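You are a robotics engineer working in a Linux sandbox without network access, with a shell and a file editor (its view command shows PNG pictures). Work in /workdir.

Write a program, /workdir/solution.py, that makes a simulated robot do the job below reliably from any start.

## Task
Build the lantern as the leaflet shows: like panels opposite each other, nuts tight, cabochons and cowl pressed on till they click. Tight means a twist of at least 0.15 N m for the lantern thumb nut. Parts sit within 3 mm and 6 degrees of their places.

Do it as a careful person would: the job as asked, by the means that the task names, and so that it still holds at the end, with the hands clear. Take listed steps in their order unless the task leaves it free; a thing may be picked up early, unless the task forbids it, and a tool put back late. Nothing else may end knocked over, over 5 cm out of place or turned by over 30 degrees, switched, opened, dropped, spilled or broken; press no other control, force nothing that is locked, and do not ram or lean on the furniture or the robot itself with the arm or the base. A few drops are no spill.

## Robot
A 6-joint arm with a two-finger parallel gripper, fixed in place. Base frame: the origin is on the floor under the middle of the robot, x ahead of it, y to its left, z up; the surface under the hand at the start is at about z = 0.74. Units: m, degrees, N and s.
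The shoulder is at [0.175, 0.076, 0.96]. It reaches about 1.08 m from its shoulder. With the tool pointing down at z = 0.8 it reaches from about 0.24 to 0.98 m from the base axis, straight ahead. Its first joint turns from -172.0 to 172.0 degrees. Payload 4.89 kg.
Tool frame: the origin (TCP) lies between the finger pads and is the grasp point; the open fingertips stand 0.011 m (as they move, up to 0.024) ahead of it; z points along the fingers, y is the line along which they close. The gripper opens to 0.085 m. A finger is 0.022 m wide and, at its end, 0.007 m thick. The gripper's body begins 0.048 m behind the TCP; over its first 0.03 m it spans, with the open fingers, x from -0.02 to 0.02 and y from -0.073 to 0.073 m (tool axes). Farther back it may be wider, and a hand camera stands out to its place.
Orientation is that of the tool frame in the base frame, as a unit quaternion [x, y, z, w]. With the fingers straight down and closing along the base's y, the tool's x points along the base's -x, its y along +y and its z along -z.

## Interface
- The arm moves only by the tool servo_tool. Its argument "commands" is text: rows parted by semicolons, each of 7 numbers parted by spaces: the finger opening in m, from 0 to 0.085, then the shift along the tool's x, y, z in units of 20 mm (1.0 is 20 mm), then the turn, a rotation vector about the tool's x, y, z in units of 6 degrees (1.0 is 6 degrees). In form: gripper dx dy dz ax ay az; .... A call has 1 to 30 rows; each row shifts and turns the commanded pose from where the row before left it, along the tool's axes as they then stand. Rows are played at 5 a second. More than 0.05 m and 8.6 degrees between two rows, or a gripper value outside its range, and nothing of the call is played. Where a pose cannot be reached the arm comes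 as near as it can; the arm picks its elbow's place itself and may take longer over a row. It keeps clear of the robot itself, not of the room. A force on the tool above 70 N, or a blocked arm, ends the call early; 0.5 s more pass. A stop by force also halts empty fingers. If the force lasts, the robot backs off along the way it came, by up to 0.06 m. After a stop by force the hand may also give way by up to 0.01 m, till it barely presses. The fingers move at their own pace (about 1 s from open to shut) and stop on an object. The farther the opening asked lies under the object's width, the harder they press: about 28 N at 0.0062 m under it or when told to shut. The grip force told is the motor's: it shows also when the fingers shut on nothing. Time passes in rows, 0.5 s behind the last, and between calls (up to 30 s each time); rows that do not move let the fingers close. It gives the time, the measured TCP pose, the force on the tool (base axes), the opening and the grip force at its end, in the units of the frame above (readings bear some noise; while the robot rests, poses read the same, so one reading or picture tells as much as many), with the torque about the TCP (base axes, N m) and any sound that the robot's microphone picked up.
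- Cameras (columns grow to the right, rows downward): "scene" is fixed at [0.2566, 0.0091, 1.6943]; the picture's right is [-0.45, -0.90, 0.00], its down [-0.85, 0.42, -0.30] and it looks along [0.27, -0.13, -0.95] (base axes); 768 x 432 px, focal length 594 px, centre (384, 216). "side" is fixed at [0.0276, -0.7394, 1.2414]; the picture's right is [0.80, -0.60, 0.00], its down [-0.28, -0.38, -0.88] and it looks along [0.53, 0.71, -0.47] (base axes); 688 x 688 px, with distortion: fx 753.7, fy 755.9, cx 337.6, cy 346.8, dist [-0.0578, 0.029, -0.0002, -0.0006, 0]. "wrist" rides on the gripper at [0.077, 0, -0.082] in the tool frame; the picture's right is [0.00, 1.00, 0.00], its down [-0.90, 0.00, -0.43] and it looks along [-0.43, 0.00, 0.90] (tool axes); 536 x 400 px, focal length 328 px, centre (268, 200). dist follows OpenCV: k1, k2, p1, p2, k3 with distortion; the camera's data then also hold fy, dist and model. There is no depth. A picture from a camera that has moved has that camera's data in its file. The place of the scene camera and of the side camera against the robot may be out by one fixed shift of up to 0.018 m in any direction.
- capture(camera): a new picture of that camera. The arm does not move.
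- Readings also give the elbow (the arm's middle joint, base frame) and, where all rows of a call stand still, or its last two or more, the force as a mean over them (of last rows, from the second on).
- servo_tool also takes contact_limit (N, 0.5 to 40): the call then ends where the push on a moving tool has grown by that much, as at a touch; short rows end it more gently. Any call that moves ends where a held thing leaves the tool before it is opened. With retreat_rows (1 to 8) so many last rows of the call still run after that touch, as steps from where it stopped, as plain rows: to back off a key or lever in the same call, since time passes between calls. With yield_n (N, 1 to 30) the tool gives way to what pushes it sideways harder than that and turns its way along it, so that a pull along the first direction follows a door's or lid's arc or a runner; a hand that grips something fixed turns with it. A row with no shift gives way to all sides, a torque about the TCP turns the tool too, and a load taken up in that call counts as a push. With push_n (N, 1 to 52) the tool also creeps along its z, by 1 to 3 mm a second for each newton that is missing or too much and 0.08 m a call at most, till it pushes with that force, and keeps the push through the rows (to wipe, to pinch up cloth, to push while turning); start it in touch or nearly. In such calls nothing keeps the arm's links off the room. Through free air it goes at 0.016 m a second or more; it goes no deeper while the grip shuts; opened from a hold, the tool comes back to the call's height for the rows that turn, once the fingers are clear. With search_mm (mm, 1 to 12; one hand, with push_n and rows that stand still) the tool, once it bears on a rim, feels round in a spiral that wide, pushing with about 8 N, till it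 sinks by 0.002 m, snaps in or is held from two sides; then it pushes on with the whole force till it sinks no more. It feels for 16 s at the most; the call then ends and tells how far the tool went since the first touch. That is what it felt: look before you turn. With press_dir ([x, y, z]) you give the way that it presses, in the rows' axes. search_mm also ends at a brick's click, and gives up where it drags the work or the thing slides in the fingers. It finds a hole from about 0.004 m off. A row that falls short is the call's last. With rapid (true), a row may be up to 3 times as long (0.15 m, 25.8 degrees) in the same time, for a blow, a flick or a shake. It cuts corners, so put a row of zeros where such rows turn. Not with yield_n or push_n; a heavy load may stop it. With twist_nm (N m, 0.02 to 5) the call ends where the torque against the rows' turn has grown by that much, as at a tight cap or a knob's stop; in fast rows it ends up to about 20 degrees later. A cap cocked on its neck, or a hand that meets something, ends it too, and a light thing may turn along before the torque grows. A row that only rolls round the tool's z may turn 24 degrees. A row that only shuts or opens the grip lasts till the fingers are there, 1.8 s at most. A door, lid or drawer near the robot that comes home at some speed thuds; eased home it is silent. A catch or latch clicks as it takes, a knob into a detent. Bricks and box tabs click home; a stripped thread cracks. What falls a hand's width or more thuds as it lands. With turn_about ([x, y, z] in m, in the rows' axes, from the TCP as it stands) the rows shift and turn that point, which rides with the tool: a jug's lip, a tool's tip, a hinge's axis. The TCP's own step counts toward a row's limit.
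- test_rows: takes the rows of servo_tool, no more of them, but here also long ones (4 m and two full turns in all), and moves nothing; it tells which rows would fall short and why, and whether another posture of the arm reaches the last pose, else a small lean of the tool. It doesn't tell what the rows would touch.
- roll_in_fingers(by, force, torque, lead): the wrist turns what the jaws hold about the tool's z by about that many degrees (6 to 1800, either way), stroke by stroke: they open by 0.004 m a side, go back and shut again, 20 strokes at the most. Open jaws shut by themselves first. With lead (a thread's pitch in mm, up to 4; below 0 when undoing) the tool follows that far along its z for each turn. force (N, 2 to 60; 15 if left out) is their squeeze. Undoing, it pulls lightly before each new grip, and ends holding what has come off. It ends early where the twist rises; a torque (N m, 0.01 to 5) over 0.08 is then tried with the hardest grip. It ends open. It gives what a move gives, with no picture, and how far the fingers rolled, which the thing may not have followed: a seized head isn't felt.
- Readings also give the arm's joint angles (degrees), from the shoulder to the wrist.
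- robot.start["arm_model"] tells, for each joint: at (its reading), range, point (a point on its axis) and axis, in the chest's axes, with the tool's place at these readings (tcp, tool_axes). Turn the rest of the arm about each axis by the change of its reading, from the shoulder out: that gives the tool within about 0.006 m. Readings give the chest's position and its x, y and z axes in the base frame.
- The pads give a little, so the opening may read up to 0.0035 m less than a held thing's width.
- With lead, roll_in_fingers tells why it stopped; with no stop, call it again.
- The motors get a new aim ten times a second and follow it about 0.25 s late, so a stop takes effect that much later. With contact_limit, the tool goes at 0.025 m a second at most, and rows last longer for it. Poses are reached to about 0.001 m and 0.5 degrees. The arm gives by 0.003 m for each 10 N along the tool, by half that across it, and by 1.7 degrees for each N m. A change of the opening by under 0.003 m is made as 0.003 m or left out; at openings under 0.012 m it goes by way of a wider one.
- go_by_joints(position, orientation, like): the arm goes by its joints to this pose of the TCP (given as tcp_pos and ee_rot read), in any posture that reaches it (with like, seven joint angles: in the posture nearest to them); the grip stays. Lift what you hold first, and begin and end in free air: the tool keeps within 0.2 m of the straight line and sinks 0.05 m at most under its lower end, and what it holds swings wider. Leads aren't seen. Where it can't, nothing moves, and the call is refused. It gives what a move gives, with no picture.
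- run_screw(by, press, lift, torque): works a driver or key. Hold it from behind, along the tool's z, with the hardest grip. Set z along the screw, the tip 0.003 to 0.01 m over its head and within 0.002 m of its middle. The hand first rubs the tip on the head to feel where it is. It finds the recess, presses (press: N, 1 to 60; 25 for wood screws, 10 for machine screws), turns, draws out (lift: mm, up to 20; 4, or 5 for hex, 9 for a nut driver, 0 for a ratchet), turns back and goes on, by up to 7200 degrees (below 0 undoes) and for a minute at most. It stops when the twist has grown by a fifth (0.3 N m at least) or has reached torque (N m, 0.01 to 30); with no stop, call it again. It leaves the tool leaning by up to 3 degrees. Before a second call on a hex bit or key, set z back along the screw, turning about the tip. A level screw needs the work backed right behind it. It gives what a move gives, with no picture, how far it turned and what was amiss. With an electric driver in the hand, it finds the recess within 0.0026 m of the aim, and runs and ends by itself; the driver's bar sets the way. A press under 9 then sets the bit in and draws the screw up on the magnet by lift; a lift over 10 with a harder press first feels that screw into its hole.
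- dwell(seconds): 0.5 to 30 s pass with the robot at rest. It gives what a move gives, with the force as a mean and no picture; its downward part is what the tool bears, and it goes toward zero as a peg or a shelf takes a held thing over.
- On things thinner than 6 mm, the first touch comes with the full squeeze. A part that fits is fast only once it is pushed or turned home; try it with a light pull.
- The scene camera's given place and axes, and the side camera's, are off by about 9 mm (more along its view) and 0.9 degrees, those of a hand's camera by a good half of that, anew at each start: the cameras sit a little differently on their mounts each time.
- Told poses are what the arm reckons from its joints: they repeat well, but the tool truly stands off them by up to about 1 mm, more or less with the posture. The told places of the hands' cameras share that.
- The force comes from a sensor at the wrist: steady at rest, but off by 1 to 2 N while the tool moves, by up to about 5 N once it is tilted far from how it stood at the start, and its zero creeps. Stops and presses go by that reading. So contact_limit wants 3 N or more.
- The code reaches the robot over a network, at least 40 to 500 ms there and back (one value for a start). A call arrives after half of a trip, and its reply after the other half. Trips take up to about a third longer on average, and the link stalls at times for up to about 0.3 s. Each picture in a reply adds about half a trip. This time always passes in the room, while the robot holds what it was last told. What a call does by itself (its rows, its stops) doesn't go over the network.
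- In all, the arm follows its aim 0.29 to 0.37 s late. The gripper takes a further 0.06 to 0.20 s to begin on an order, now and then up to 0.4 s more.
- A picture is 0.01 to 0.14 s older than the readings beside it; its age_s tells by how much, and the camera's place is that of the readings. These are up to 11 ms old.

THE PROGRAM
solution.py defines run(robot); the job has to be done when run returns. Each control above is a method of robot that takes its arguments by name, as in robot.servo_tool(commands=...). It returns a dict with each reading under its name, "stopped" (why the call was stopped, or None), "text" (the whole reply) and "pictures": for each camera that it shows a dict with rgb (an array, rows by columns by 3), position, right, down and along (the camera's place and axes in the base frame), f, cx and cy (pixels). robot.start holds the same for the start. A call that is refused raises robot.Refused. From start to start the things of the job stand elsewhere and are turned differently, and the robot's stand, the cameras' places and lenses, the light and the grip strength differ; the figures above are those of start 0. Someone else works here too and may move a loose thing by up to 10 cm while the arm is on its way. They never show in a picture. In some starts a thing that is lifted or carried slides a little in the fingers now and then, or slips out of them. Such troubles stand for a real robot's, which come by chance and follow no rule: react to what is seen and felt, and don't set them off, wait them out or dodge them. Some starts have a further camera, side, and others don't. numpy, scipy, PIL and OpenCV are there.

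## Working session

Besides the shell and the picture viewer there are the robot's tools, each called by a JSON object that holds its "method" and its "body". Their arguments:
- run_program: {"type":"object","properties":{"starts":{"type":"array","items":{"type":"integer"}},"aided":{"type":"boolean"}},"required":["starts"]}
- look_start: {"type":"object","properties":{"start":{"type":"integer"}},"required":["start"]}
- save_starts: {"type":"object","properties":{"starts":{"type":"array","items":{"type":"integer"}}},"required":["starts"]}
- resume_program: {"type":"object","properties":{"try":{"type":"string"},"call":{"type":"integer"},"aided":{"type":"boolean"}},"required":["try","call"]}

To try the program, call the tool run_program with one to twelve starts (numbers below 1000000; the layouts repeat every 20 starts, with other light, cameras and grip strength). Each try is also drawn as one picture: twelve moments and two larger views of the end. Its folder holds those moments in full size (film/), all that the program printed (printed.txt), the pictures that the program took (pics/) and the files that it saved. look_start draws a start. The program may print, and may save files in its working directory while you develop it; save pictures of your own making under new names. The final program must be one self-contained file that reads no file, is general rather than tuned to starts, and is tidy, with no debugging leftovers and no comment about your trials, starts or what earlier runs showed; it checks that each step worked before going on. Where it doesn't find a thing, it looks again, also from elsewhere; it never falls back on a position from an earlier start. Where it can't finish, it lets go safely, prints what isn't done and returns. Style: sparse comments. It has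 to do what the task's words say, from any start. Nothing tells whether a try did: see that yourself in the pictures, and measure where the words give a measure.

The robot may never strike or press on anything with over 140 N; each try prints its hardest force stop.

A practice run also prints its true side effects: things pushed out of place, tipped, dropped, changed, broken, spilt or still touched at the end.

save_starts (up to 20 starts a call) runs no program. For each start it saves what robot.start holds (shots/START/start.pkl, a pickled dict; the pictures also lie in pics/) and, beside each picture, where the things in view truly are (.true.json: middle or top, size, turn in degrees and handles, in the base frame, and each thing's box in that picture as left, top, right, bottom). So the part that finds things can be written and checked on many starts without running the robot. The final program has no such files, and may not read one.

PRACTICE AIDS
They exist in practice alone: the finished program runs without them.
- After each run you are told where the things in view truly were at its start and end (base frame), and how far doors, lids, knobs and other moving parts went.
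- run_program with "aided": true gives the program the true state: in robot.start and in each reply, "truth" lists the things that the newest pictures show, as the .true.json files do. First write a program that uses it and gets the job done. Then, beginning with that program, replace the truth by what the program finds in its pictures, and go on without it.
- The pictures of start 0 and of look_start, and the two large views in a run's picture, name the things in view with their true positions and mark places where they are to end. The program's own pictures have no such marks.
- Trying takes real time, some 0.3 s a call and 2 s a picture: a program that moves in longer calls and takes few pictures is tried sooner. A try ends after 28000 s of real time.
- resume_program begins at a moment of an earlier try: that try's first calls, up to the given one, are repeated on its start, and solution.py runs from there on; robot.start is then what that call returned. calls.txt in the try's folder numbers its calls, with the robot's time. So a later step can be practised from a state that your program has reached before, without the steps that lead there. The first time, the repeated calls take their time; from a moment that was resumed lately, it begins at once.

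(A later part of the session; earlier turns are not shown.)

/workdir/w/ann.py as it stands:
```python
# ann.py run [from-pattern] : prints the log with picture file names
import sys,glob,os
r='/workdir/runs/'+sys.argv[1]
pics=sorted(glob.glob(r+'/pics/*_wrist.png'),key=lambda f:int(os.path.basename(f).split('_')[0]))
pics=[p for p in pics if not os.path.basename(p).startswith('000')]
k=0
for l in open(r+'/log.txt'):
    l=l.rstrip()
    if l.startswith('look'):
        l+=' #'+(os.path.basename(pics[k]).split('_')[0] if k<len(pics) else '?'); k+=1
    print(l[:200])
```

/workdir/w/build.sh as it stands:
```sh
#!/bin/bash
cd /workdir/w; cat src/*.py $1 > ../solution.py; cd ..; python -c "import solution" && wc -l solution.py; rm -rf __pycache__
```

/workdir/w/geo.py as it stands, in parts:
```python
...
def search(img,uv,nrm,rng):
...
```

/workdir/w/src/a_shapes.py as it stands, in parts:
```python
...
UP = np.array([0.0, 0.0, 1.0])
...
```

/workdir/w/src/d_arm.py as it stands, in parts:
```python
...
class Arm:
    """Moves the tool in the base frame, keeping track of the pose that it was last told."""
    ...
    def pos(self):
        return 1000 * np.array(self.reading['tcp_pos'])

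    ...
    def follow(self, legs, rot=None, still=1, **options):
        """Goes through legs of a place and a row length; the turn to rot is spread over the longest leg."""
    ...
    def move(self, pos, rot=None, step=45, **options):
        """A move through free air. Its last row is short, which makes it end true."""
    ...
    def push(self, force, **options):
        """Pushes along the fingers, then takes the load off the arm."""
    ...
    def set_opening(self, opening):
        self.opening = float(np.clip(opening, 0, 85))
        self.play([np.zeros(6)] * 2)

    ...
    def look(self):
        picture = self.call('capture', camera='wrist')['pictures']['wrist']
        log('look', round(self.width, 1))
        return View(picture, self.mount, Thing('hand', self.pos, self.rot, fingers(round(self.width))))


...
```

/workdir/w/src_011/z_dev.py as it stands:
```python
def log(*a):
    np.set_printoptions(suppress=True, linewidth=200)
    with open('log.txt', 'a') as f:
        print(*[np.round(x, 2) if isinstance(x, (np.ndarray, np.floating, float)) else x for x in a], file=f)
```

```bash
cd /workdir/w; cat > t16.py <<'E'
import glob,re,sys
for d in sorted(glob.glob('/workdir/runs/01[2-9]_*')+glob.glob('/workdir/runs/0[2-9]?_*')):
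    if len(sys.argv)>2 and d.split('/')[-1]<sys.argv[2]: continue
    try: t=open(d+'/log.txt').read()
    except: continue
    for blk in t.split('== ')[1:]:
        if not blk.startswith(sys.argv[1]): continue
        held=re.search(r'held \[(.*?)\] (\S+) (\S+)',blk); low=re.search(r'lowered (\S+)',blk); over=re.search(r'over \[.*?\] \[\s*(\S+)',blk)
        g=re.search(r'at grasp \[.*?\] \[\s*(\S+)',blk)
        ps=re.findall(r'pushed (\d+) .*?\] \[(.*?)\] ?(\w*).*\n  height (\S+)',blk)
        inp=re.findall(r'in place (\S+)',blk)
        if held and low: print(d.split('/')[-1], 'held',held[1].split(),held[2],held[3],'yaw',g[1],over[1],'low',low[1],[(p[0],p[2][:4],p[3]) for p in ps[:3]],inp[-1:] )
E
python t16.py cabochon; python t16.py cowl
```

```text
012_start15 held ['0.01', '0.', '28.11'] 16.1 30.2 yaw 0.23 0.87 low 0.6 [('24', 'snap', '-0.66')] ['-1.0']
012_start15 held ['0.45', '0.', '27.48'] 15.6 29.0 yaw 0.11 1.11 low 0.5 [('24', 'snap', '-0.43')] ['-1.0']
012_start15 held ['-0.53', '0.', '28.32'] 15.6 30.2 yaw -0. 1.48 low 0.8 [('24', 'snap', '-0.66')] ['0.0']
012_start15 held ['0.32', '0.', '28.07'] 16.1 29.4 yaw -0. -89.03 low 0.5 [('24', 'snap', '-0.82')] ['-1.0']
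014_start0 held ['-0.', '0.', '28.44'] 15.6 27.4 yaw 0.23 0.3 low 0.5 [('17', 'snap', '-0.39')] ['-1.0']
014_start0 held ['-0.32', '0.', '28.66'] 16.0 27.6 yaw -0.34 0.17 low 1.0 [('17', 'snap', '-0.21')] ['0.5']
014_start0 held ['-0.32', '0.', '28.97'] 16.0 27.8 yaw 0.11 0.25 low 1.1 [('17', 'snap', '-0.22')] ['0.0']
014_start0 held ['-0.05', '0.', '29.'] 16.0 28.1 yaw 0.11 -89.88 low 1.7 [('17', 'snap', '-0.05')] ['-0.5']
014_start15 held ['-0.12', '0.', '28.73'] 16.1 29.7 yaw -0. 1.08 low 1.1 [('17', 'snap', '-0.23')] ['-0.5']
014_start15 held ['0.15', '0.', '28.52'] 15.6 29.9 yaw 0.34 0.89 low 1.1 [('17', 'snap', '-0.02')] ['0.5']
014_start15 held ['-0.05', '0.', '28.37'] 16.1 30.2 yaw -0.23 1.01 low 1.1 [('17', 'snap', '-0.07')] ['0.5']
014_start15 held ['0.44', '0.', '28.62'] 16.1 29.9 yaw -0.23 -89.18 low 1.0 [('17', 'snap', '-0.42')] ['-0.5']
014_start2 held ['0.28', '0.', '28.56'] 15.9 23.5 yaw 0.11 87.18 low 2.7 [('17', 'snap', '-0.6')] ['-0.5']
014_start2 held ['-0.39', '0.', '27.99'] 15.9 24.0 yaw -0. -3.24 low 0.9 [('17', 'snap', '-0.33')] ['0.5']
014_start2 held ['0.62', '0.', '28.66'] 15.9 24.2 yaw 0.11 86.82 low 1.3 [('17', 'snap', '-0.1')] ['-0.5']
014_start2 held ['0.16', '0.', '28.46'] 15.9 23.4 yaw -0. -3.02 low 1.4 [('17', 'snap', '0.1')] ['-0.5']
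015_start23 held ['0.41', '0.', '28.92'] 15.5 23.1 yaw -0. 88.38 low 1.2 [('17', 'snap', '0.04')] ['0.5']
015_start23 held ['0.2', '0.', '28.68'] 15.5 22.8 yaw 0.34 -1.94 low 1.1 [('17', 'snap', '0.09')] ['1.0']
015_start23 held ['-0.08', '0.', '28.79'] 16.0 22.9 yaw 0.23 88.09 low 0.9 [('17', 'snap', '-0.22')] ['-1.0']
015_start23 held ['-0.51', '0.', '28.91'] 16.0 22.9 yaw -0.11 -1.89 low 1.0 [('17', 'snap', '0.06')] ['-0.5']
015_start24 held ['-0.39', '0.', '28.75'] 15.6 43.0 yaw 30.27 25.88 low 1.1 [('17', 'snap', '-0.08')] ['0.5']
015_start24 held ['-0.01', '0.', '28.11'] 15.6 42.2 yaw 30.02 -63.98 low 1.3 [('17', 'snap', '-0.13')] ['0.0']
015_start24 held ['-0.14', '0.', '29.04'] 15.6 42.3 yaw 30.27 25.81 low 1.2 [('17', 'snap', '0.04')] ['0.5']
015_start24 held ['0.64', '0.', '28.59'] 15.6 42.4 yaw 29.91 -64.18 low 1.5 [('17', 'snap', '-0.41')] ['0.0']
015_start25 held ['-0.08', '0.', '28.54'] 15.6 33.5 yaw 15.06 16.47 low 1.0 [('17', 'snap', '0.01')] ['0.0']
015_start25 held ['0.52', '0.', '28.41'] 15.6 33.3 yaw 15.06 -73.22 low 2.6 [('17', 'snap', '-0.26')] ['-0.5']
015_start25 held ['-0.45', '0.', '29.1'] 15.6 34.5 yaw 14.82 16.69 low 1.0 [('17', 'snap', '-0.35')] ['0.5']
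015_start25 held ['-0.32', '0.', '28.45'] 15.6 33.8 yaw 15.06 -73.52 low 0.9 [('17', 'snap', '-0.21')] ['-1.0']
015_start26 held ['0.04', '0.', '28.54'] 15.6 38.1 yaw 29.66 29.14 low 1.0 [('17', 'snap', '-0.22')] ['-0.5']
015_start26 held ['-0.14', '0.', '29.21'] 16.0 37.8 yaw 14.82 -60.84 low 1.3 [('17', 'snap', '0.02')] ['-1.0']
015_start26 held ['0.02', '0.', '28.07'] 15.6 37.3 yaw 30.13 28.89 low 2.9 [('17', 'snap', '0.06')] ['-0.5']
015_start26 held ['0.58', '0.', '28.69'] 16.0 37.6 yaw 29.66 29.09 low 0.9 [('17', 'snap', '-0.11')] ['-0.5']
015_start29 held ['0.21', '0.', '28.3'] 16.0 33.7 yaw -14.93 69.35 low 1.1 [('17', 'snap', '-0.09')] ['-1.0']
015_start29 held ['0.05', '0.', '28.18'] 15.6 33.8 yaw -0.23 -20.51 low 1.4 [('17', 'snap', '0.13')] ['-1.0']
015_start29 held ['-0.24', '0.', '28.61'] 16.0 33.8 yaw -15.17 69.31 low 1.4 [('17', 'snap', '0.1')] ['-1.0']
015_start29 held ['0.48', '0.', '29.11'] 16.0 33.6 yaw -15.29 -20.82 low 1.0 [('17', 'snap', '-0.2')] ['0.0']
015_start30 held ['-0.35', '0.', '28.28'] 16.0 40.6 yaw 45.03 38.47 low 1.2 [('17', '', '0.99'), ('24', '', '0.49'), ('30', '', '0.6')] ['1.5']
015_start30 held ['0.81', '0.', '28.68'] 15.6 40.6 yaw 45.03 -51.63 low 1.0 [('17', '', '-0.01'), ('24', '', '0.09'), ('30', '', '1.28')] ['1.5']
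015_start30 held ['0.5', '0.', '28.15'] 16.0 40.8 yaw 45.28 38.21 low 1.2 [('17', 'snap', '0.72')] ['-0.5']
015_start30 held ['0.45', '0.', '27.81'] 16.0 39.8 yaw 45.03 -51.48 low 1.1 [('17', '', '0.96'), ('24', '', '0.96'), ('30', '', '1.06')] []
015_start34 held ['-0.37', '0.', '28.68'] 16.0 38.7 yaw 0.11 86.63 low 0.9 [('17', '', '0.24'), ('24', '', '0.24'), ('30', '', '0.04')] ['-1.0']
015_start34 held ['0.35', '0.', '28.68'] 15.6 38.7 yaw 0.12 -3.41 low 0.9 [('17', '', '0.14'), ('24', '', '0.14'), ('30', '', '0.14')] ['1.0']
015_start34 held ['0.69', '0.', '28.01'] 16.0 38.7 yaw 0.34 -3.48 low 2.4 [('17', '', '1.11'), ('24', '', '1.11'), ('30', '', '0.91')] []
015_start37 held ['0.29', '0.', '28.25'] 16.0 31.4 yaw -0.11 -4.81 low 0.7 [('17', 'snap', '0.32')] ['-1.0']
015_start37 held ['0.21', '0.', '28.89'] 16.0 32.4 yaw -0.11 -4.52 low 1.0 [('17', 'snap', '-0.02')] ['0.5']
015_start37 held ['0.16', '0.', '28.29'] 16.0 31.9 yaw 0.23 -4.54 low 1.0 [('17', 'snap', '0.29')] ['1.0']
015_start37 held ['-0.25', '0.', '28.45'] 16.0 32.0 yaw -0.11 -4.76 low 1.0 [('17', '', '0.23'), ('24', '', '0.23'), ('30', '', '0.13')] ['2.0']
015_start38 held ['0.49', '0.', '28.47'] 16.0 23.6 yaw -30.02 52.85 low 1.1 [('17', 'snap', '-0.07')] ['0.0']
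015_start38 held ['0.26', '0.', '28.2'] 15.7 23.7 yaw -29.91 -37.05 low 2.3 [('17', 'snap', '-0.2')] ['-1.0']
015_start38 held ['0.22', '0.', '28.76'] 16.0 23.9 yaw -30.02 52.98 low 1.0 [('17', 'snap', '-0.06')] ['-1.0']
015_start38 held ['-0.24', '0.', '28.54'] 16.0 23.8 yaw -30.13 -37.1 low 0.9 [('17', 'snap', '-0.03')] ['0.0']
012_start15 held ['0.3', '0.', '23.47'] 48.0 29.4 yaw 0.23 1.32 low 3.1 [('24', 'snap', '-1.42'), ('24', '', '-2.16'), ('30', '', '-3.46')] ['2.5']
014_start0 held ['0.29', '0.', '25.05'] 47.9 28.2 yaw -0.23 0.37 low 1.5 [('17', 'snap', '0.0')] ['1.5']
014_start15 held ['0.01', '0.', '24.61'] 48.0 29.7 yaw -0.23 0.98 low 1.7 [('17', 'snap', '0.29')] ['1.0']
014_start2 held ['-0.17', '0.', '24.06'] 48.1 23.9 yaw -0. -3.08 low 1.7 [('17', 'snap', '0.51')] ['1.0']
015_start23 held ['-0.35', '0.', '24.95'] 48.0 22.9 yaw 0.46 -1.83 low 1.6 [('17', 'snap', '0.22')] ['1.5']
015_start24 held ['0.16', '0.', '24.67'] 47.6 42.3 yaw 30.13 25.77 low 2.2 [('17', 'snap', '0.91')] ['1.0']
015_start25 held ['-0.43', '0.', '24.07'] 47.6 33.9 yaw 15.06 16.82 low 1.9 [('17', 'snap', '0.68')] ['0.0']
015_start26 held ['-0.42', '0.', '25.13'] 47.6 37.5 yaw 30.13 29.03 low 2.0 [('17', 'snap', '0.4')] ['0.5']
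015_start29 held ['-0.21', '0.', '25.28'] 47.7 34.5 yaw -14.93 -20.39 low 1.3 [('17', 'snap', '0.44')] ['0.0']
015_start37 held ['-0.09', '0.', '24.13'] 48.0 31.7 yaw -0.11 -4.73 low 1.4 [('17', 'snap', '0.24')] ['1.0']
015_start38 held ['-0.17', '0.', '24.17'] 47.7 24.4 yaw -30.13 -37.15 low 1.8 [('17', 'snap', '0.63')] ['0.5']
```

```bash
cd /workdir/w; awk '{print}' ../runs/015_start34/calls.txt | cut -c1-220 | awk '$1+0>=395 && $1+0<=470' | head -90; python ann.py 015_start34 | awk '/== cabochon 1516/,0' | head -30; cat x_side.py
```

```text
395 1487.4 s servo_tool
396 1487.7 s capture
397 1490.4 s servo_tool
398 1493.4 s servo_tool
399 1496.0 s servo_tool
400 1497.6 s servo_tool
401 1500.1 s servo_tool
402 1501.7 s servo_tool
403 1509.4 s servo_tool
404 1510.8 s servo_tool
405 1512.5 s servo_tool
406 1514.4 s servo_tool
407 1516.2 s servo_tool
408 1516.6 s capture
409 1520.0 s servo_tool
410 1520.3 s capture
411 1525.7 s servo_tool
412 1526.0 s capture
413 1527.6 s servo_tool
414 1529.8 s servo_tool
415 1531.7 s servo_tool
416 1533.7 s servo_tool
417 1536.1 s servo_tool
418 1539.0 s servo_tool
419 1539.3 s capture
420 1542.0 s servo_tool
421 1544.3 s servo_tool
422 1546.9 s servo_tool
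423 1548.5 s servo_tool
424 1550.1 s servo_tool
425 1552.8 s servo_tool
426 1554.4 s servo_tool
427 1556.1 s servo_tool
428 1557.7 s servo_tool
429 1564.4 s servo_tool
430 1566.5 s servo_tool
431 1567.9 s servo_tool
432 1570.2 s servo_tool
433 1571.8 s servo_tool
434 1573.3 s servo_tool
435 1573.6 s capture
436 1576.4 s servo_tool
437 1579.5 s servo_tool
438 1582.0 s servo_tool
439 1583.7 s servo_tool
440 1585.3 s servo_tool
441 1586.9 s servo_tool
442 1589.5 s servo_tool
443 1591.1 s servo_tool
444 1592.7 s servo_tool
445 1600.0 s servo_tool
446 1602.3 s servo_tool
447 1603.7 s servo_tool
448 1605.8 s servo_tool
449 1607.4 s servo_tool
450 1608.9 s servo_tool
451 1609.2 s capture
452 1611.8 s servo_tool
453 1614.7 s servo_tool
454 1617.2 s servo_tool
455 1618.8 s servo_tool
456 1621.4 s servo_tool
457 1623.0 s servo_tool
458 1624.7 s servo_tool
459 1632.1 s servo_tool
460 1634.3 s servo_tool
461 1635.7 s servo_tool
462 1637.9 s servo_tool
463 1639.5 s servo_tool
464 1641.0 s servo_tool
465 1641.3 s capture
466 1644.0 s servo_tool
467 1646.4 s servo_tool
468 1647.8 s servo_tool
469 1650.4 s servo_tool
470 1652.0 s servo_tool
== cabochon 1516.2
look 27.7 #463
  confirm cabochon [ 511.43 -459.8   753.03] [-0.38 -0.52 -0.  ] 0.0 0.0 0.69
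look 27.7 #465
  confirm cabochon [ 511.36 -459.95  752.99] [-0.07 -0.15 -0.03] 0.0 0.0 0.67
  at grasp [ 0.64  0.35 -0.34] [ 0.34 -0.12] 28
  held [ 0.69  0.   28.01] 16.0 38.7
look 16.0 #472
  hold 0.44 0.5 0.46
  lantern [ 694.79 -204.31  753.08] 86.52 [-0.   -0.43] -0.03 0.66
  over [ 0.19 -0.23  9.51] [-3.48  0.  ]
  lowered 2.4 [-0.3   0.08] [-1.3 -0.3 -0.2] stopped in row 7: the force on the tool changed by
  pushed 17 {} [-0.2   0.18 -1.5 ] [-7.4  1.2 17.1]
  height 1.11 [-1.5 -0.6  2.5]
  pushed 24 {} [ 0.   0.  -0.2] [-6.1  2.2 25. ]
  height 1.11 [-1.7 -0.7  2.3]
  pushed 30 {'search_mm': 2.5} [-0.9  0.1 -0.2] [-0.6 -0.9  1.8]  stopped in row 8: it sank and bears again, or is held from t
  height 0.91 [-0.6 -0.9  1.8]
SETBACK the cabochon did not click 1566.5
look 16.0 #489
  hold 0.47 0.5 0.47
  lantern [ 695.06 -204.37  753.08] 86.47 [ 0.27 -0.06] -0.05 0.66
  over [-0.24  0.13 10.41] [-3.53  0.  ]
  lowered 1.0 [-0.42  0.06] [-0.9 -0.9  0.5] stopped in row 10: the force on the tool changed b
  pushed 17 {} [-0.42 -0.04 -0.2 ] [-4.3  1.1 16.7]
  height 0.91 [-1.4 -0.7  2.2]
  pushed 24 {} [ 0.   0.  -0.1] [-5.5  2.1 23. ]
  height 0.91 [-1.1 -0.8  2.5]
  pushed 30 {'search_mm': 2.5} [-0.5  0.1  0.1] [-0.6 -0.8  2.4]  stopped in row 8: it sank and bears again, or is held from t
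  height 1.01 [-0.6 -0.8  2.4]


def run(robot):
    B = Builder(robot); arm = B.arm; b = B.bench
    c = np.array([567.75, -221.52, 862.])
    arm.opening = 85
    arm.move([*arm.aim[:2], 960])
    for tilt, d in ((-40, 200), (-55, 230)):
        rot = tool(0, tilt)
        pos = c - rot @ (CAMERA_AT + d * CAMERA_ALONG)
        arm.move([*pos[:2], 960], rot)
        arm.move(pos, rot)
        arm.look()
```

```bash
cd /workdir/w; cat > x_a.py <<'E'


def run(robot):
    arm = Arm(robot)
    arm.opening = 0
    print(arm.pos, arm.width, list(robot.start['pictures']))
    arm.push(17); print(arm.pos, arm.heard)
    arm.look()
    z = arm.pos[2]
    arm.set_opening(25)
    arm.look()
    arm.move(arm.aim + 16 * UP)
    arm.set_opening(0)
    arm.look()
    print(arm.follow([(arm.aim - 8 * UP, 1.5)], contact_limit=5), arm.pos, arm.pos[2] - z)
    for f in (10, 14, 18, 24, 30):
        arm.push(f); print(f, arm.pos, arm.heard)
        if arm.heard: break
    arm.look()
E
./build.sh x_a.py; python mm.py a.png 2 2 ../runs/015_start34/pics/472_wrist.png ../runs/015_start34/pics/489_wrist.png 2>&1 | tail -1; cat mm.py
```

```text
1473 solution.py
import sys,cv2,numpy as np
# mm.py out scale cols files...   (file may be name:x0,y0,x1,y1)
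out,s,c=sys.argv[1],float(sys.argv[2]),int(sys.argv[3])
ims=[]
for f in sys.argv[4:]:
    n,_,b=f.partition(':'); im=cv2.imread(n)
    if b: x0,y0,x1,y1=map(int,b.split(',')); im=im[y0:y1,x0:x1]
    ims.append(cv2.resize(im,None,fx=s,fy=s,interpolation=cv2.INTER_CUBIC if s>=1 else cv2.INTER_AREA))
h=max(i.shape[0] for i in ims);w=max(i.shape[1] for i in ims)
ims=[cv2.copyMakeBorder(i,0,h-i.shape[0],0,w-i.shape[1],0) for i in ims]
while len(ims)%c: ims.append(np.zeros_like(ims[0]))
cv2.imwrite(out,np.vstack([np.hstack(ims[k:k+c]) for k in range(0,len(ims),c)]))
```

{"method": "resume_program", "body": {"try": "015_start34", "call": 421}}

```text
start 34: the program ran to its end; ended at 1571 s after 17 calls; force stops 0; side effects: tl stone3 is still touched; picture: runs/016_start34/film.png
truly, at the start (base frame, m): lantern base middle [0.693, -0.204, 0.796], turned 175.0 degrees; grooved post middle [0.717, 0.141, 0.788], turned -91.0 degrees; grooved post middle [0.716, 0.087, 0.788], turned -91.0 degrees; grooved post middle [0.715, 0.033, 0.788], turned -91.0 degrees; grooved post middle [0.714, -0.021, 0.788], turned -91.0 degrees; brass lantern panel middle [0.566, 0.119, 0.785], turned -91.0 degrees; brass lantern panel middle [0.635, 0.004, 0.785], turned -91.0 degrees; copper lantern panel middle [0.565, 0.005, 0.785], turned -91.0 degrees; copper lantern panel middle [0.636, 0.118, 0.785], turned -91.0 degrees; candle cup middle [0.642, -0.487, 0.754], turned -89.0 degrees; tea light middle [0.72, -0.486, 0.762], turned -89.0 degrees; lantern roof middle [0.686, -0.36, 0.765], turned -89.0 degrees; lantern thumb nut middle [0.575, -0.314, 0.761], turned -89.0 degrees; resin cabochon middle [0.51, -0.366, 0.762], turned -89.0 degrees; lantern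 thumb nut middle [0.593, -0.365, 0.761], turned 81.0 degrees; resin cabochon middle [0.533, -0.406, 0.762], turned -56.0 degrees
truly, at the end (base frame, m): lantern base middle [0.694, -0.204, 0.796], turned 176.0 degrees; grooved post middle [0.742, -0.162, 0.794], turned -94.0 degrees; grooved post middle [0.736, -0.252, 0.794], turned -94.0 degrees; grooved post middle [0.646, -0.246, 0.794], turned -94.0 degrees; grooved post middle [0.652, -0.156, 0.794], turned -93.0 degrees; brass lantern panel middle [0.692, -0.249, 0.795], turned -4.0 degrees; brass lantern panel middle [0.698, -0.159, 0.795], turned -4.0 degrees; copper lantern panel middle [0.65, -0.201, 0.795], turned -94.0 degrees; copper lantern panel middle [0.74, -0.208, 0.795], turned -94.0 degrees; candle cup middle [0.693, -0.205, 0.776], turned -92.0 degrees; tea light middle [0.693, -0.204, 0.786], turned -93.0 degrees; lantern roof middle [0.694, -0.204, 0.849], turned -93.0 degrees; lantern thumb nut middle [0.652, -0.157, 0.847], turned -113.0 degrees; resin cabochon middle [0.697, -0.161, 0.848], turned -2.0 degrees; lantern thumb nut middle [0.736, -0.252, 0.847], turned 48.0 degrees; resin cabochon middle [0.65, -0.202, 0.849], turned -59.0 degrees
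[ 692.6 -248.2  869.8] 16.0 []
[ 692.5 -248.1  868.5] 
stopped in row 6: the force on the tool changed by as much as was asked; the commanded pose now lies on the row's line, as far along as the tool got [ 693.  -248.8  880.5] 12.0
10 [ 693.1 -248.8  880.5] 
14 [ 692.8 -248.4  879.1] snap
```

```bash
cd /workdir/w; for d in ../runs/01[45]_*; do echo $(basename $d) $(grep ^mount $d/log.txt); done; python ann.py 015_start36 | awk '/== post/,0' | cut -c1-170 | grep -v "^look" | head -90
```

```text
014_start0 mount [-1.78 -3.23 -5.57 -0.16 -0.36 0. ] [ 490.34 -145.25 753.85] -0.01
014_start15 mount [ 2.7 -0.56 6.79 -0.16 0.06 -0.2 ] [ 567.12 -222.83 754.4 ] 1.09
014_start2 mount [ 1.31 6.38 -5.03 0.52 0.04 0. ] [ 548.33 -101.17 754.64] 87.18
015_start23 mount [-3.9 0.85 -8.57 0.52 0.06 -0.09] [ 623.88 -242.05 753.63] 88.36
015_start24 mount [ 3.84 1.27 1.68 -0. 0.2 0.18] [463.65 -88.62 754.62] 25.47
015_start25 mount [-0.84 -1.51 -6.11 0.31 0.69 0.37] [ 524.57 -103.81 754.06] 16.42
015_start26 mount [-1.96 0.2 4.54 -0.4 0.48 -0.23] [ 656.94 -122.55 754.18] 29.22
015_start27 mount [ 2.2 -1.15 10.36 0.14 0.12 0.67] [ 666.36 -206.06 753.45] 4.13
015_start28 mount [-6.79 3.62 -2.35 0.07 -0.59 0.17] [ 703.77 -262.15 754.2 ] 61.21
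015_start29 mount [ 0.37 -2.9 -5.79 0.16 0.33 0.27] [543.29 -75.07 753.68] 69.27
015_start30 mount [ 2.64 4.01 -11.3 -0.53 -0.22 -0.23] [ 587.75 -176.55 753.43] 38.43
015_start34 mount [ -3.08 3.74 -10.95 -0.03 0.31 -0.38] [ 693.72 -203.65 753.08] 85.42
015_start36 mount [ 2.14 2.13 -8.36 0.03 0. -0.1 ] [ 641.48 -206.6 753.69] 65.62
015_start37 mount [-0.47 -6.71 4.44 0.33 -0.44 -0.05] [ 620.36 -154.14 754.23] 85.05
015_start38 mount [-2.98 2.06 4.67 -0.31 -0.21 0.39] [ 530.55 -166.27 754.4 ] 52.68
== post 183.8
  confirm post [629.1  -66.51 743.15] [ 0.01  0.06 -0.08] 0.0 0.6 0.66
  confirm post [629.3  -66.46 742.99] [ 0.2   0.05 -0.16] 0.0 0.4 0.67
  at grasp [-0.1   0.66 -0.14] [ 0.46 -0.  ] 28
  held [-0.09  0.   80.41] 16.0 22.4
  hold 0.6 0.5 0.61
  lantern [ 641.62 -206.55  753.69] 65.51 [0. 0.] -0.03 0.73
  over [  0.17  -0.59 108.61] [-24.49   0.  ]
  lowered -0.7 [-0.02 -0.5 ] [-1.2  0.5  4.2]
  lantern [ 641.34 -207.02  753.69] 65.46 [-0.28 -0.47] -0.05 0.72
  in place -0.5 0.62 0.61
== post 220.8
  confirm post [628.44 -12.7  743.47] [ 0.16 -0.33 -0.08] 0.0 -1.1 0.67
  confirm post [628.7  -12.53 743.34] [ 0.26  0.18 -0.13] 0.0 -0.3 0.66
  at grasp [ 0.    0.33 -0.38] [-0.23  0.23] 28
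  held [-0.05  0.   80.16] 16.0 22.7
  hold 0.47 9.5 0.62
  SLID [ 0.    0.02 90.18]
  lantern [ 641.85 -206.49  753.69] 65.59 [0.51 0.53] 0.13 0.68
  over [  0.93  -0.22 109.23] [-24.41   0.  ]
  lowered -0.2 [-0.14 -0.01] [-0.7  0.5  0.7] stopped in row 5: the force on the tool changed by
  lantern [ 641.92 -206.62  753.69] 65.51 [ 0.06 -0.14] -0.08 0.7
  in place 1.0 0.61 0.61
== post 257.4
  confirm post [627.68  41.52 743.51] [-0.52  0.61 -0.06] 0.0 -0.2 0.63
  confirm post [628.19  41.5  743.33] [ 0.5  -0.02 -0.19] 0.0 0.5 0.65
  at grasp [ 0.11 -0.2   0.23] [0.34 0.  ] 28
  held [ 0.11  0.   80.77] 16.0 23.0
SETBACK stopped in row 5: the held thing left the tool; the commanded pose is now the measured one 273.4
  found post [ 618.6  -145.33  739.69] 0 0.63 10
  found post [619.38  41.78 749.19] 90 0.41 99
  found post [617.95  42.39 761.73] 91 0.3 99
  confirm post [627.43  95.6  743.51] [-0.05  0.47 -0.04] 0.0 -0.7 0.65
  confirm post [627.7   95.47 743.39] [ 0.27 -0.14 -0.13] 0.0 -0.1 0.68
  at grasp [-0.1  -0.47  0.27] [-0.34 -0.11] 28
  held [-0.07  0.   80.81] 16.0 22.9
  hold 0.62 -0.5 0.62
  lantern [ 641.84 -206.56  753.69] 65.57 [-0.08  0.06] 0.06 0.75
  over [  0.87   0.41 109.6 ] [-24.43   0.  ]
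  lowered -0.5 [-0.17 -0.69] [-1.8  0.7  3.8]
  lantern [ 641.76 -206.6   753.69] 65.7 [-0.07 -0.04] 0.14 0.77
  in place 0.0 0.55 0.55
== post 330.7
  found post [619.87  41.02 749.14] 90 0.45 99
  found post [702.32  40.3  755.41] 82 0.38 99
  found post [620.22  42.15 748.65] 90 0.44 99
  found post [616.72  43.06 763.42] 93 0.42 99
  found post [707.33  38.9  757.99] 85 0.45 99
  found post [623.31  40.25 745.12] 87 0.41 99
SETBACK no post was found 410.3
  found post [620.31  41.24 748.6 ] 89 0.47 198
  close look [619.65  42.55 763.16] 92.82 0.36
SETBACK the post is not where it was 463.6
  found post [ 616.83 -145.08  743.69] 0 0.53 7
  found post [620.84  43.06 746.97] 88 0.39 99
  found post [708.57  39.06 748.54] 90 0.45 99
  found post [699.05  40.2  758.38] 86 0.32 99
  found post [619.95  42.7  748.88] 90 0.44 99
  found post [617.37  42.38 762.63] 91 0.41 99
  found post [620.07  41.89 748.46] 89 0.42 99
  found post [707.62  38.11 757.46] 85 0.39 99
SETBACK no post was found 558.4
  found post [708.76  39.32 749.28] 90 0.47 99
  found post [698.93  39.69 758.65] 85 0.34 99
  found post [707.89  39.2  757.19] 85 0.45 99
  found post [620.71  42.2  748.22] 89 0.44 99
  found post [673.66 511.25 739.7 ] 0 0.64 661
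  confirm post [674.46 514.45 739.7 ] [0.8 3.2 0. ] 0.0 -22.0 0.0
SETBACK the post is not where it was 656.1
  found post [620.38  41.63 748.61] 90 0.45 99
  found post [702.71  40.49 755.11] 83 0.36 99
  found post [619.82  41.99 748.94] 90 0.45 99
  found post [706.    37.87 762.39] 92 0.4 99
  found post [622.73  40.76 746.38] 88 0.46 99
  found post [706.08  37.27 762.13] 90 0.4 99
SETBACK no post was found 748.8
  found post [669.87 418.32 743.7 ] 0 0.6 568
  confirm post [671.47 415.12 743.7 ] [ 1.6 -3.2  0. ] 0.0 -11.4 0.0
SETBACK the post is not where it was 790.3
  found post [620.06  41.15 748.85] 90 0.46 99
  found post [702.39  40.69 755.13] 82 0.35 99
  found post [619.73  41.22 749.2 ] 89 0.46 99
  found post [706.69  38.59 761.68] 91 0.39 99
  found post [674.56 512.71 739.68] 0 0.67 662
  confirm post [676.96 511.91 739.68] [ 2.4 -0.8  0. ] 0.0 -4.0 0.0
SETBACK the post is not where it was 897.1
  found post [620.14  41.55 748.91] 90 0.46 99
  found post [699.18  39.8  758.81] 85 0.32 99
  found post [620.    40.79 749.17] 90 0.42 99
  found post [706.5   38.35 763.48] 92 0.36 99
```

View /workdir/runs/015_start36/film.png

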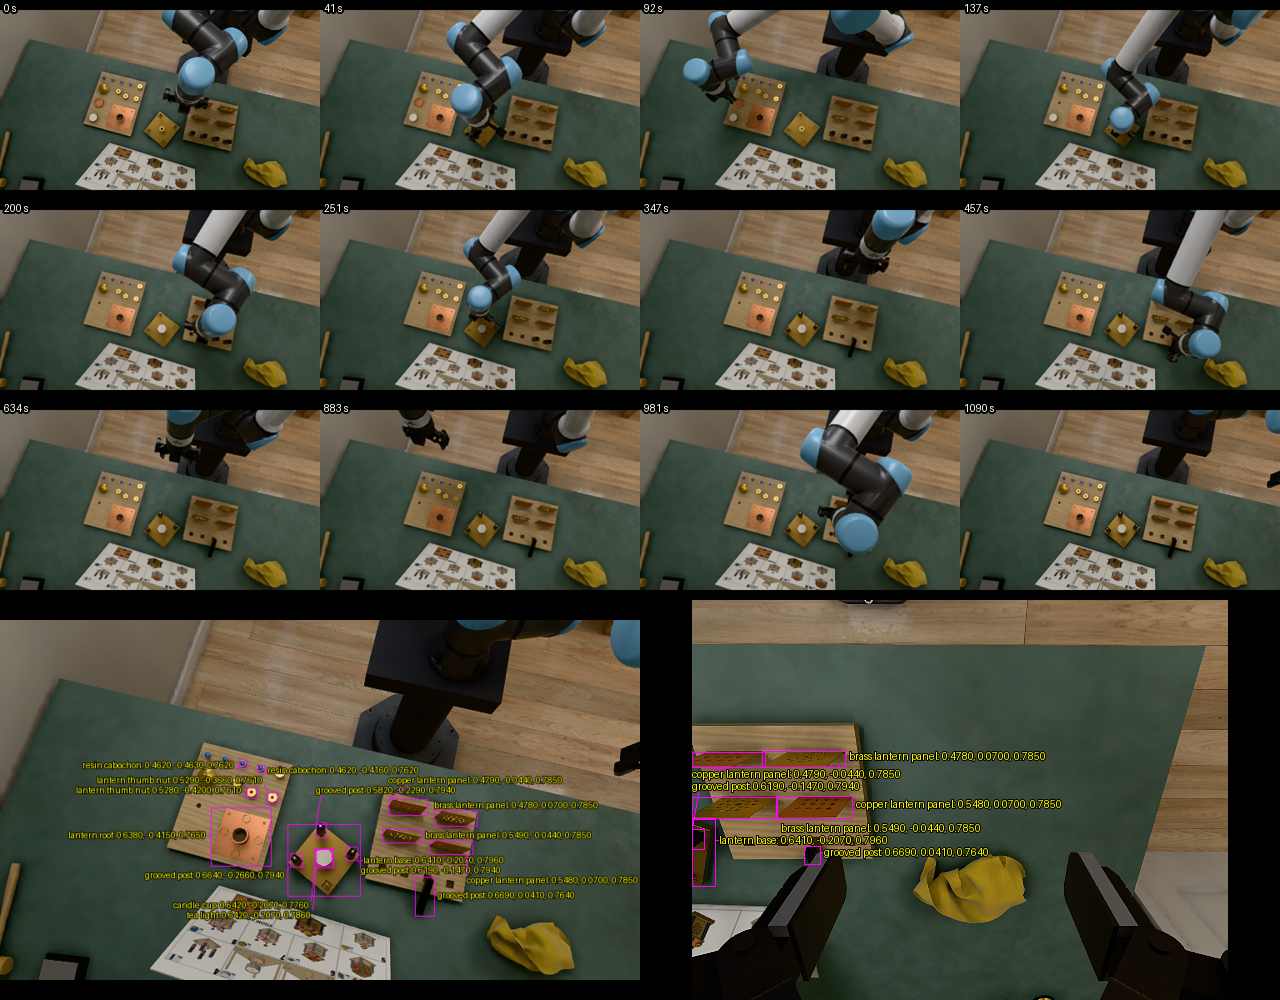

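```bash
cd /workdir/w; python ann.py 015_start36 | awk '/== post 257/,0' | cut -c1-120 | head -60 | grep -n "look\|SETB" | tr '\n' ';'; python ann.py 015_start36 | awk '/SETBACK no post was found 410/,/463.6/' | cut -c1-120; cat dev.py
```

```text
2:look 28.5 #147;4:look 28.5 #149;8:SETBACK stopped in row 5: the held thing left the tool; the commanded pose is now the measured one 273.4;9:look 85.1 #160;10:look 85.1 #162;11:look 85.1 #164;15:look 28.5 #167;17:look 28.5 #169;21:look 16.0 #177;26:look 60.5 #186;30:look 85.1 #189;31:look 85.1 #191;32:look 85.1 #193;33:look 85.1 #195;34:look 85.1 #198;35:look 85.1 #200;36:look 85.1 #202;39:look 85.1 #206;40:look 85.1 #208;41:look 85.1 #210;42:look 85.1 #212;43:look 85.1 #214;44:look 85.1 #216;45:look 85.1 #218;48:look 85.1 #222;49:look 85.1 #224;50:look 85.1 #226;51:look 85.1 #228;52:look 85.1 #230;53:look 85.1 #232;54:look 85.1 #234;57:SETBACK no post was found 410.3;58:look 85.1 #240;59:look 85.1 #242;60:look 85.1 #244;SETBACK no post was found 410.3
look 85.1 #240
look 85.1 #242
look 85.1 #244
look 85.1 #246
look 85.1 #248
look 85.1 #250
look 85.1 #252
  found post [620.31  41.24 748.6 ] 89 0.47 198
look 85.1 #255
look 85.1 #257
look 85.1 #259
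  close look [619.65  42.55 763.16] 92.82 0.36
SETBACK the post is not where it was 463.6
import pickle,glob,time,sys,functools
import numpy as np
np.set_printoptions(precision=2,suppress=True,linewidth=200)
for f in sorted(glob.glob('/workdir/w/src/[a-c]_*.py')): exec(compile(open(f).read(),f,'exec'))
def load(r): return {e['tag']:e for e in pickle.load(open(f'/workdir/runs/{r}/log.pkl','rb'))}
RUNS=[r.split('/')[-1] for r in sorted(glob.glob('/workdir/runs/00[89]_*'))]
def mkview(e,mount):
    w=e['w']*1000; hand=Thing('hand',1000*np.array(e['p']),Rotation.from_quat(e['q']).as_matrix(),fingers(round(w)))
    v=View(e['pic'],mount,hand); v.rgb=e['pic']['rgb']; v.tag=e['tag']; v.truth=e.get('truth'); return v
def draw(v,things,s=3,crop=None,others=(),hand=False,gamma=.7):
    im=cv2.resize(v.rgb[:,:,::-1],None,fx=s,fy=s,interpolation=cv2.INTER_CUBIC); im=(255*(im/255.)**gamma).astype('u1')
    for t in things:
        P,uv,n=v.edges_of(t,[o for o in others if o is not t])
        if not len(P): continue
        a=v.agreement(uv,n)
        for p,q in zip(uv,a): cv2.circle(im,tuple(((p+.5)*s-.5).round().astype(int)),1 if s>2 else 0,(0,255,0) if q>.3 else (0,0,255),-1)
    if hand:
        for p in v.project(v.hand.outline(v.camera()[0])[0]): cv2.circle(im,tuple(((p+.5)*s-.5).round().astype(int)),1,(255,255,0),-1)
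    if crop is not None:
        if isinstance(crop,tuple) and len(crop)==2:
            c=v.project(crop[0]).round().astype(int); h=crop[1]; im=cv2.copyMakeBorder(im,*[600*s]*4,0); c=c.clip(-300,800)+600; im=im[(c[1]-h)*s:(c[1]+h)*s,(c[0]-h)*s:(c[0]+h)*s]
        else: im=im[crop[1]*s:crop[3]*s,crop[0]*s:crop[2]*s]
    im=im.copy(); cv2.putText(im,v.tag,(3,12),0,.4,(0,255,255)); return im
def mont(ims,c,fn='/workdir/w/a.png'):
    h=max(i.shape[0] for i in ims);w=max(i.shape[1] for i in ims)
    ims=[cv2.copyMakeBorder(i,0,h-i.shape[0],0,w-i.shape[1],0) for i in ims]
    while len(ims)%c: ims.append(np.zeros_like(ims[0]))
    cv2.imwrite(fn,np.vstack([np.hstack(ims[k:k+c]) for k in range(0,len(ims),c)]))
def classim(v):
    im=np.full(v.rgb.shape,128,'u1')
    for k,c in dict(green=(0,90,0),wood=(120,170,210),black=(0,0,0),copper=(0,60,255),brass=(0,255,255),white=(255,255,255),blue=(255,0,0)).items(): im[v.colours[k]>0]=c
    return im
KIND={'lantern base':'base','candle cup':'cup','tea light':'light','grooved post':'post','lantern roof':'roof','lantern thumb nut':'nut','resin cabochon':'cabochon'}
def true_things(truth):
    out=[]
    for t in truth:
        k=KIND.get(t['name'],'panel'); z=1000*t['foot_top_z'][0]+(14 if k=='base' else 0)
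        th=Thing(k,[*1000*np.array(t['centre'][:2]),z],turn('z',t['yaw'])); th.true=t; out.append(th)
    return out
```

```bash
cd /workdir/w; P=../runs/015_start36/pics; python mm.py a.png 0.95 3 $P/160_wrist.png $P/162_wrist.png $P/164_wrist.png $P/255_wrist.png $P/257_wrist.png $P/259_wrist.png
```

```text
(no output)
```

View /workdir/w/a.png

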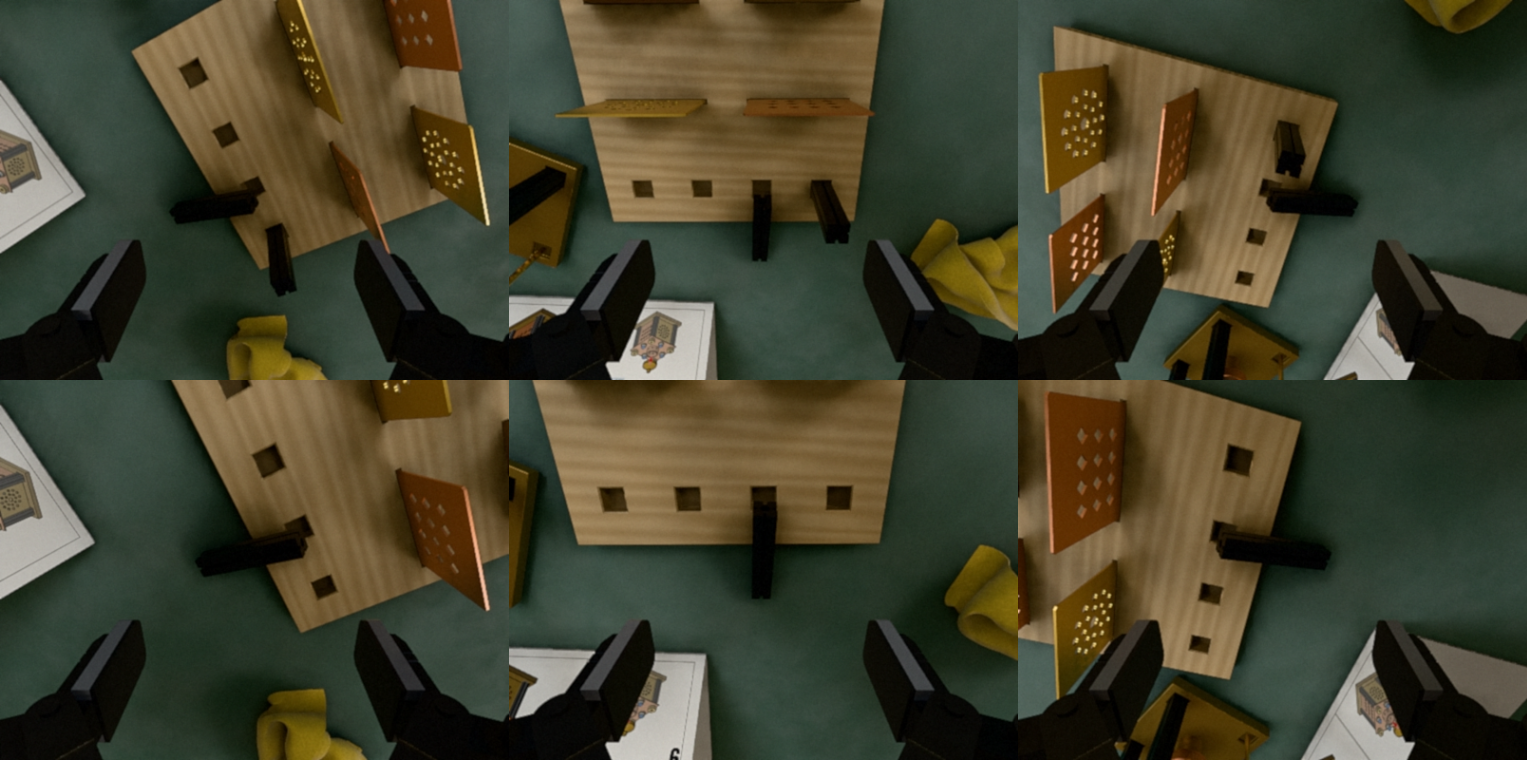

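```bash
cd /workdir/w; for d in ../runs/01[0-5]_*; do grep -H -B3 -A3 "left the\|SLID" $d/log.txt | grep -v "look\|lantern\|at grasp\|confirm\|way up" | sed 's/.*runs.//; s/.log.txt//' | cut -c1-130 | grep "left the\|SLID\|held\|found" ; done | head -120; grep -h "SETBACK" ../runs/015_start3[04]/log.txt ../runs/015_start25/log.txt ../runs/014_*/log.txt | head -5; cat ../runs/015_start24/log.txt | grep -B8 -A12 "SETBACK" | cut -c1-150;  cat ../runs/015_start26/log.txt | grep -B8 -A12 "SETBACK" | cut -c1-150
```

```text
011_start2:  SLID [ 0.14 -0.07 42.75]
012_start0:  SLID [-0.13  0.01 84.07]
012_start0:SETBACK the post left the fingers 231.0
012_start15-  held [ 0.2   0.   32.66] 37.2 30.1
012_start15:  SLID [ 0.19  0.05 30.9 ]
015_start23-  held [-0.6   0.   33.36] 38.0 23.0
015_start23:  SLID [-0.61 -0.05 31.54]
015_start24-  held [ 0.15  0.   33.83] 44.0 42.9
015_start24:SETBACK stopped in row 5: the held thing left the tool; the commanded pose is now the measured one 86.2
015_start24-  held [ 0.04  0.   28.83] 42.0 43.0
015_start24:  SLID [-0.08 -0.14 39.64]
015_start26-  held [ 0.63  0.   34.24] 44.0 38.0
015_start26:SETBACK stopped in row 6: the held thing left the tool; the commanded pose is now the measured one 84.9
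015_start26-  held [ 0.58  0.   28.69] 16.0 37.6
015_start26:SETBACK stopped in row 7: the held thing left the tool; the commanded pose is now the measured one 1369.3
015_start36-  held [ 0.63  0.   33.76] 44.2 23.1
015_start36:SETBACK stopped in row 4: the held thing left the tool; the commanded pose is now the measured one 89.0
015_start36-  held [-0.05  0.   80.16] 16.0 22.7
015_start36:  SLID [ 0.    0.02 90.18]
015_start36-  held [ 0.11  0.   80.77] 16.0 23.0
015_start36:SETBACK stopped in row 5: the held thing left the tool; the commanded pose is now the measured one 273.4
SETBACK the cabochon did not click 1310.9
SETBACK the cabochon did not click 1417.4
SETBACK the cabochon did not click 1444.5
SETBACK the cabochon did not click 1471.8
SETBACK the cabochon did not click 1499.3
  found cabochon [ 362.69 -405.97  754.66] 0 0.75 47
== cup 38.6
look 56.4
  confirm cup [ 492.68 -387.69  744.76] [-0.24 -0.02 -0.03] 0.0 0.1 0.66
look 56.4
  confirm cup [ 492.67 -387.69  744.77] [-0. -0.  0.] 0.0 0.1 0.6
  at grasp [-0.07  0.19  0.05] [29.91  0.14] 56
  held [ 0.15  0.   33.83] 44.0 42.9
SETBACK stopped in row 5: the held thing left the tool; the commanded pose is now the measured one 86.2
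look 85.2
look 85.2
look 85.2
  found cup [ 492.29 -387.72  744.28] 0 0.74 99
look 56.4
  confirm cup [ 492.21 -387.77  744.26] [-0.08 -0.05 -0.02] 0.0 0.1 0.65
look 56.4
  confirm cup [ 492.41 -387.85  744.41] [ 0.2  -0.08  0.15] 0.0 0.1 0.6
  at grasp [-0.01 -0.15 -0.29] [30.27 -0.  ] 56
  held [-0.09  0.   33.39] 44.0 42.7
look 44.0
  hold 0.59 -0.5 0.59
  found cabochon [ 511.73 -409.63  754.07] 0 0.77 47
== cup 36.9
look 56.4
  confirm cup [ 641.39 -438.42  743.99] [ 0.08 -0.01 -0.07] 0.0 0.0 0.7
look 56.4
  confirm cup [ 641.65 -438.46  743.86] [ 0.26 -0.04 -0.13] 0.0 0.0 0.64
  at grasp [ 0.65 -0.04  0.46] [30.27 -0.27] 56
  held [ 0.63  0.   34.24] 44.0 38.0
SETBACK stopped in row 6: the held thing left the tool; the commanded pose is now the measured one 84.9
look 85.2
look 85.2
look 85.2
  found cup [ 641.48 -438.63  743.67] 0 0.73 99
look 85.2
look 85.2
look 85.2
  close look [ 641.65 -438.86  743.52] 0.0 0.76
  turning 0 0.0 0 0 [0. 0. 2.] 44
  turning 0 -15.0 0 0 [0. 0. 2.] 44
  at grasp [ 0.95 -0.44  0.9 ] [-14.82  -0.11] 52
  held [ 0.84  0.   34.68] 42.3 37.7
--
  in place -0.5 0.71 0.71
== cabochon 1352.8
look 27.5
  confirm cabochon [ 511.52 -409.52  754.08] [-0.2   0.11  0.01] 0.0 0.0 0.69
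look 27.5
  confirm cabochon [ 511.67 -409.75  754.11] [ 0.14 -0.23  0.03] 0.0 0.0 0.67
  at grasp [ 0.73 -0.05  0.24] [29.66  0.08] 28
  held [ 0.58  0.   28.69] 16.0 37.6
SETBACK stopped in row 7: the held thing left the tool; the commanded pose is now the measured one 1369.3
look 85.2
look 85.2
look 85.2
  found cabochon [ 512.99 -410.83  754.  ] 0 0.8 300
look 28.1
  confirm cabochon [ 512.92 -410.82  754.01] [-0.07  0.01  0.  ] 0.0 0.0 0.71
look 28.1
  confirm cabochon [ 513.1  -411.1   754.06] [ 0.17 -0.28  0.05] 0.0 0.0 0.65
  at grasp [ 0.1   0.   -0.71] [30.02  0.03] 28
  held [ 0.08  0.   27.74] 15.6 37.6
look 15.6
  hold 0.48 0.5 0.49grep: ../runs/010_start0/log.txt: No such file or directory
grep: ../runs/010_start1/log.txt: No such file or directory
grep: ../runs/010_start3/log.txt: No such file or directory
```

```bash
cd /workdir/w; awk '$2+0>=262 && $2+0<=282' ../runs/015_start36/calls.txt; echo; awk '$2+0>=78 && $2+0<=92' ../runs/015_start24/calls.txt; ls ../runs/015_start36/pics | sed -n '/^1[45]/p' | head -30; cat ann.py
```

```text
122 263.1 s servo_tool
123 263.4 s capture
124 265.0 s servo_tool
125 267.9 s servo_tool
126 269.8 s servo_tool
127 271.7 s servo_tool
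128 273.4 s servo_tool
129 274.8 s servo_tool
130 276.9 s servo_tool
131 279.8 s servo_tool
132 280.0 s capture

28 79.1 s servo_tool
29 79.4 s capture
30 80.9 s servo_tool
31 82.9 s servo_tool
32 84.7 s servo_tool
33 86.2 s servo_tool
34 87.5 s servo_tool
35 89.5 s servo_tool
36 91.5 s servo_tool
145_wrist.json
145_wrist.png
147_wrist.json
147_wrist.png
149_wrist.json
149_wrist.png
# ann.py run [from-pattern] : prints the log with picture file names
import sys,glob,os
r='/workdir/runs/'+sys.argv[1]
pics=sorted(glob.glob(r+'/pics/*_wrist.png'),key=lambda f:int(os.path.basename(f).split('_')[0]))
pics=[p for p in pics if not os.path.basename(p).startswith('000')]
k=0
for l in open(r+'/log.txt'):
    l=l.rstrip()
    if l.startswith('look'):
        l+=' #'+(os.path.basename(pics[k]).split('_')[0] if k<len(pics) else '?'); k+=1
    print(l[:200])
```

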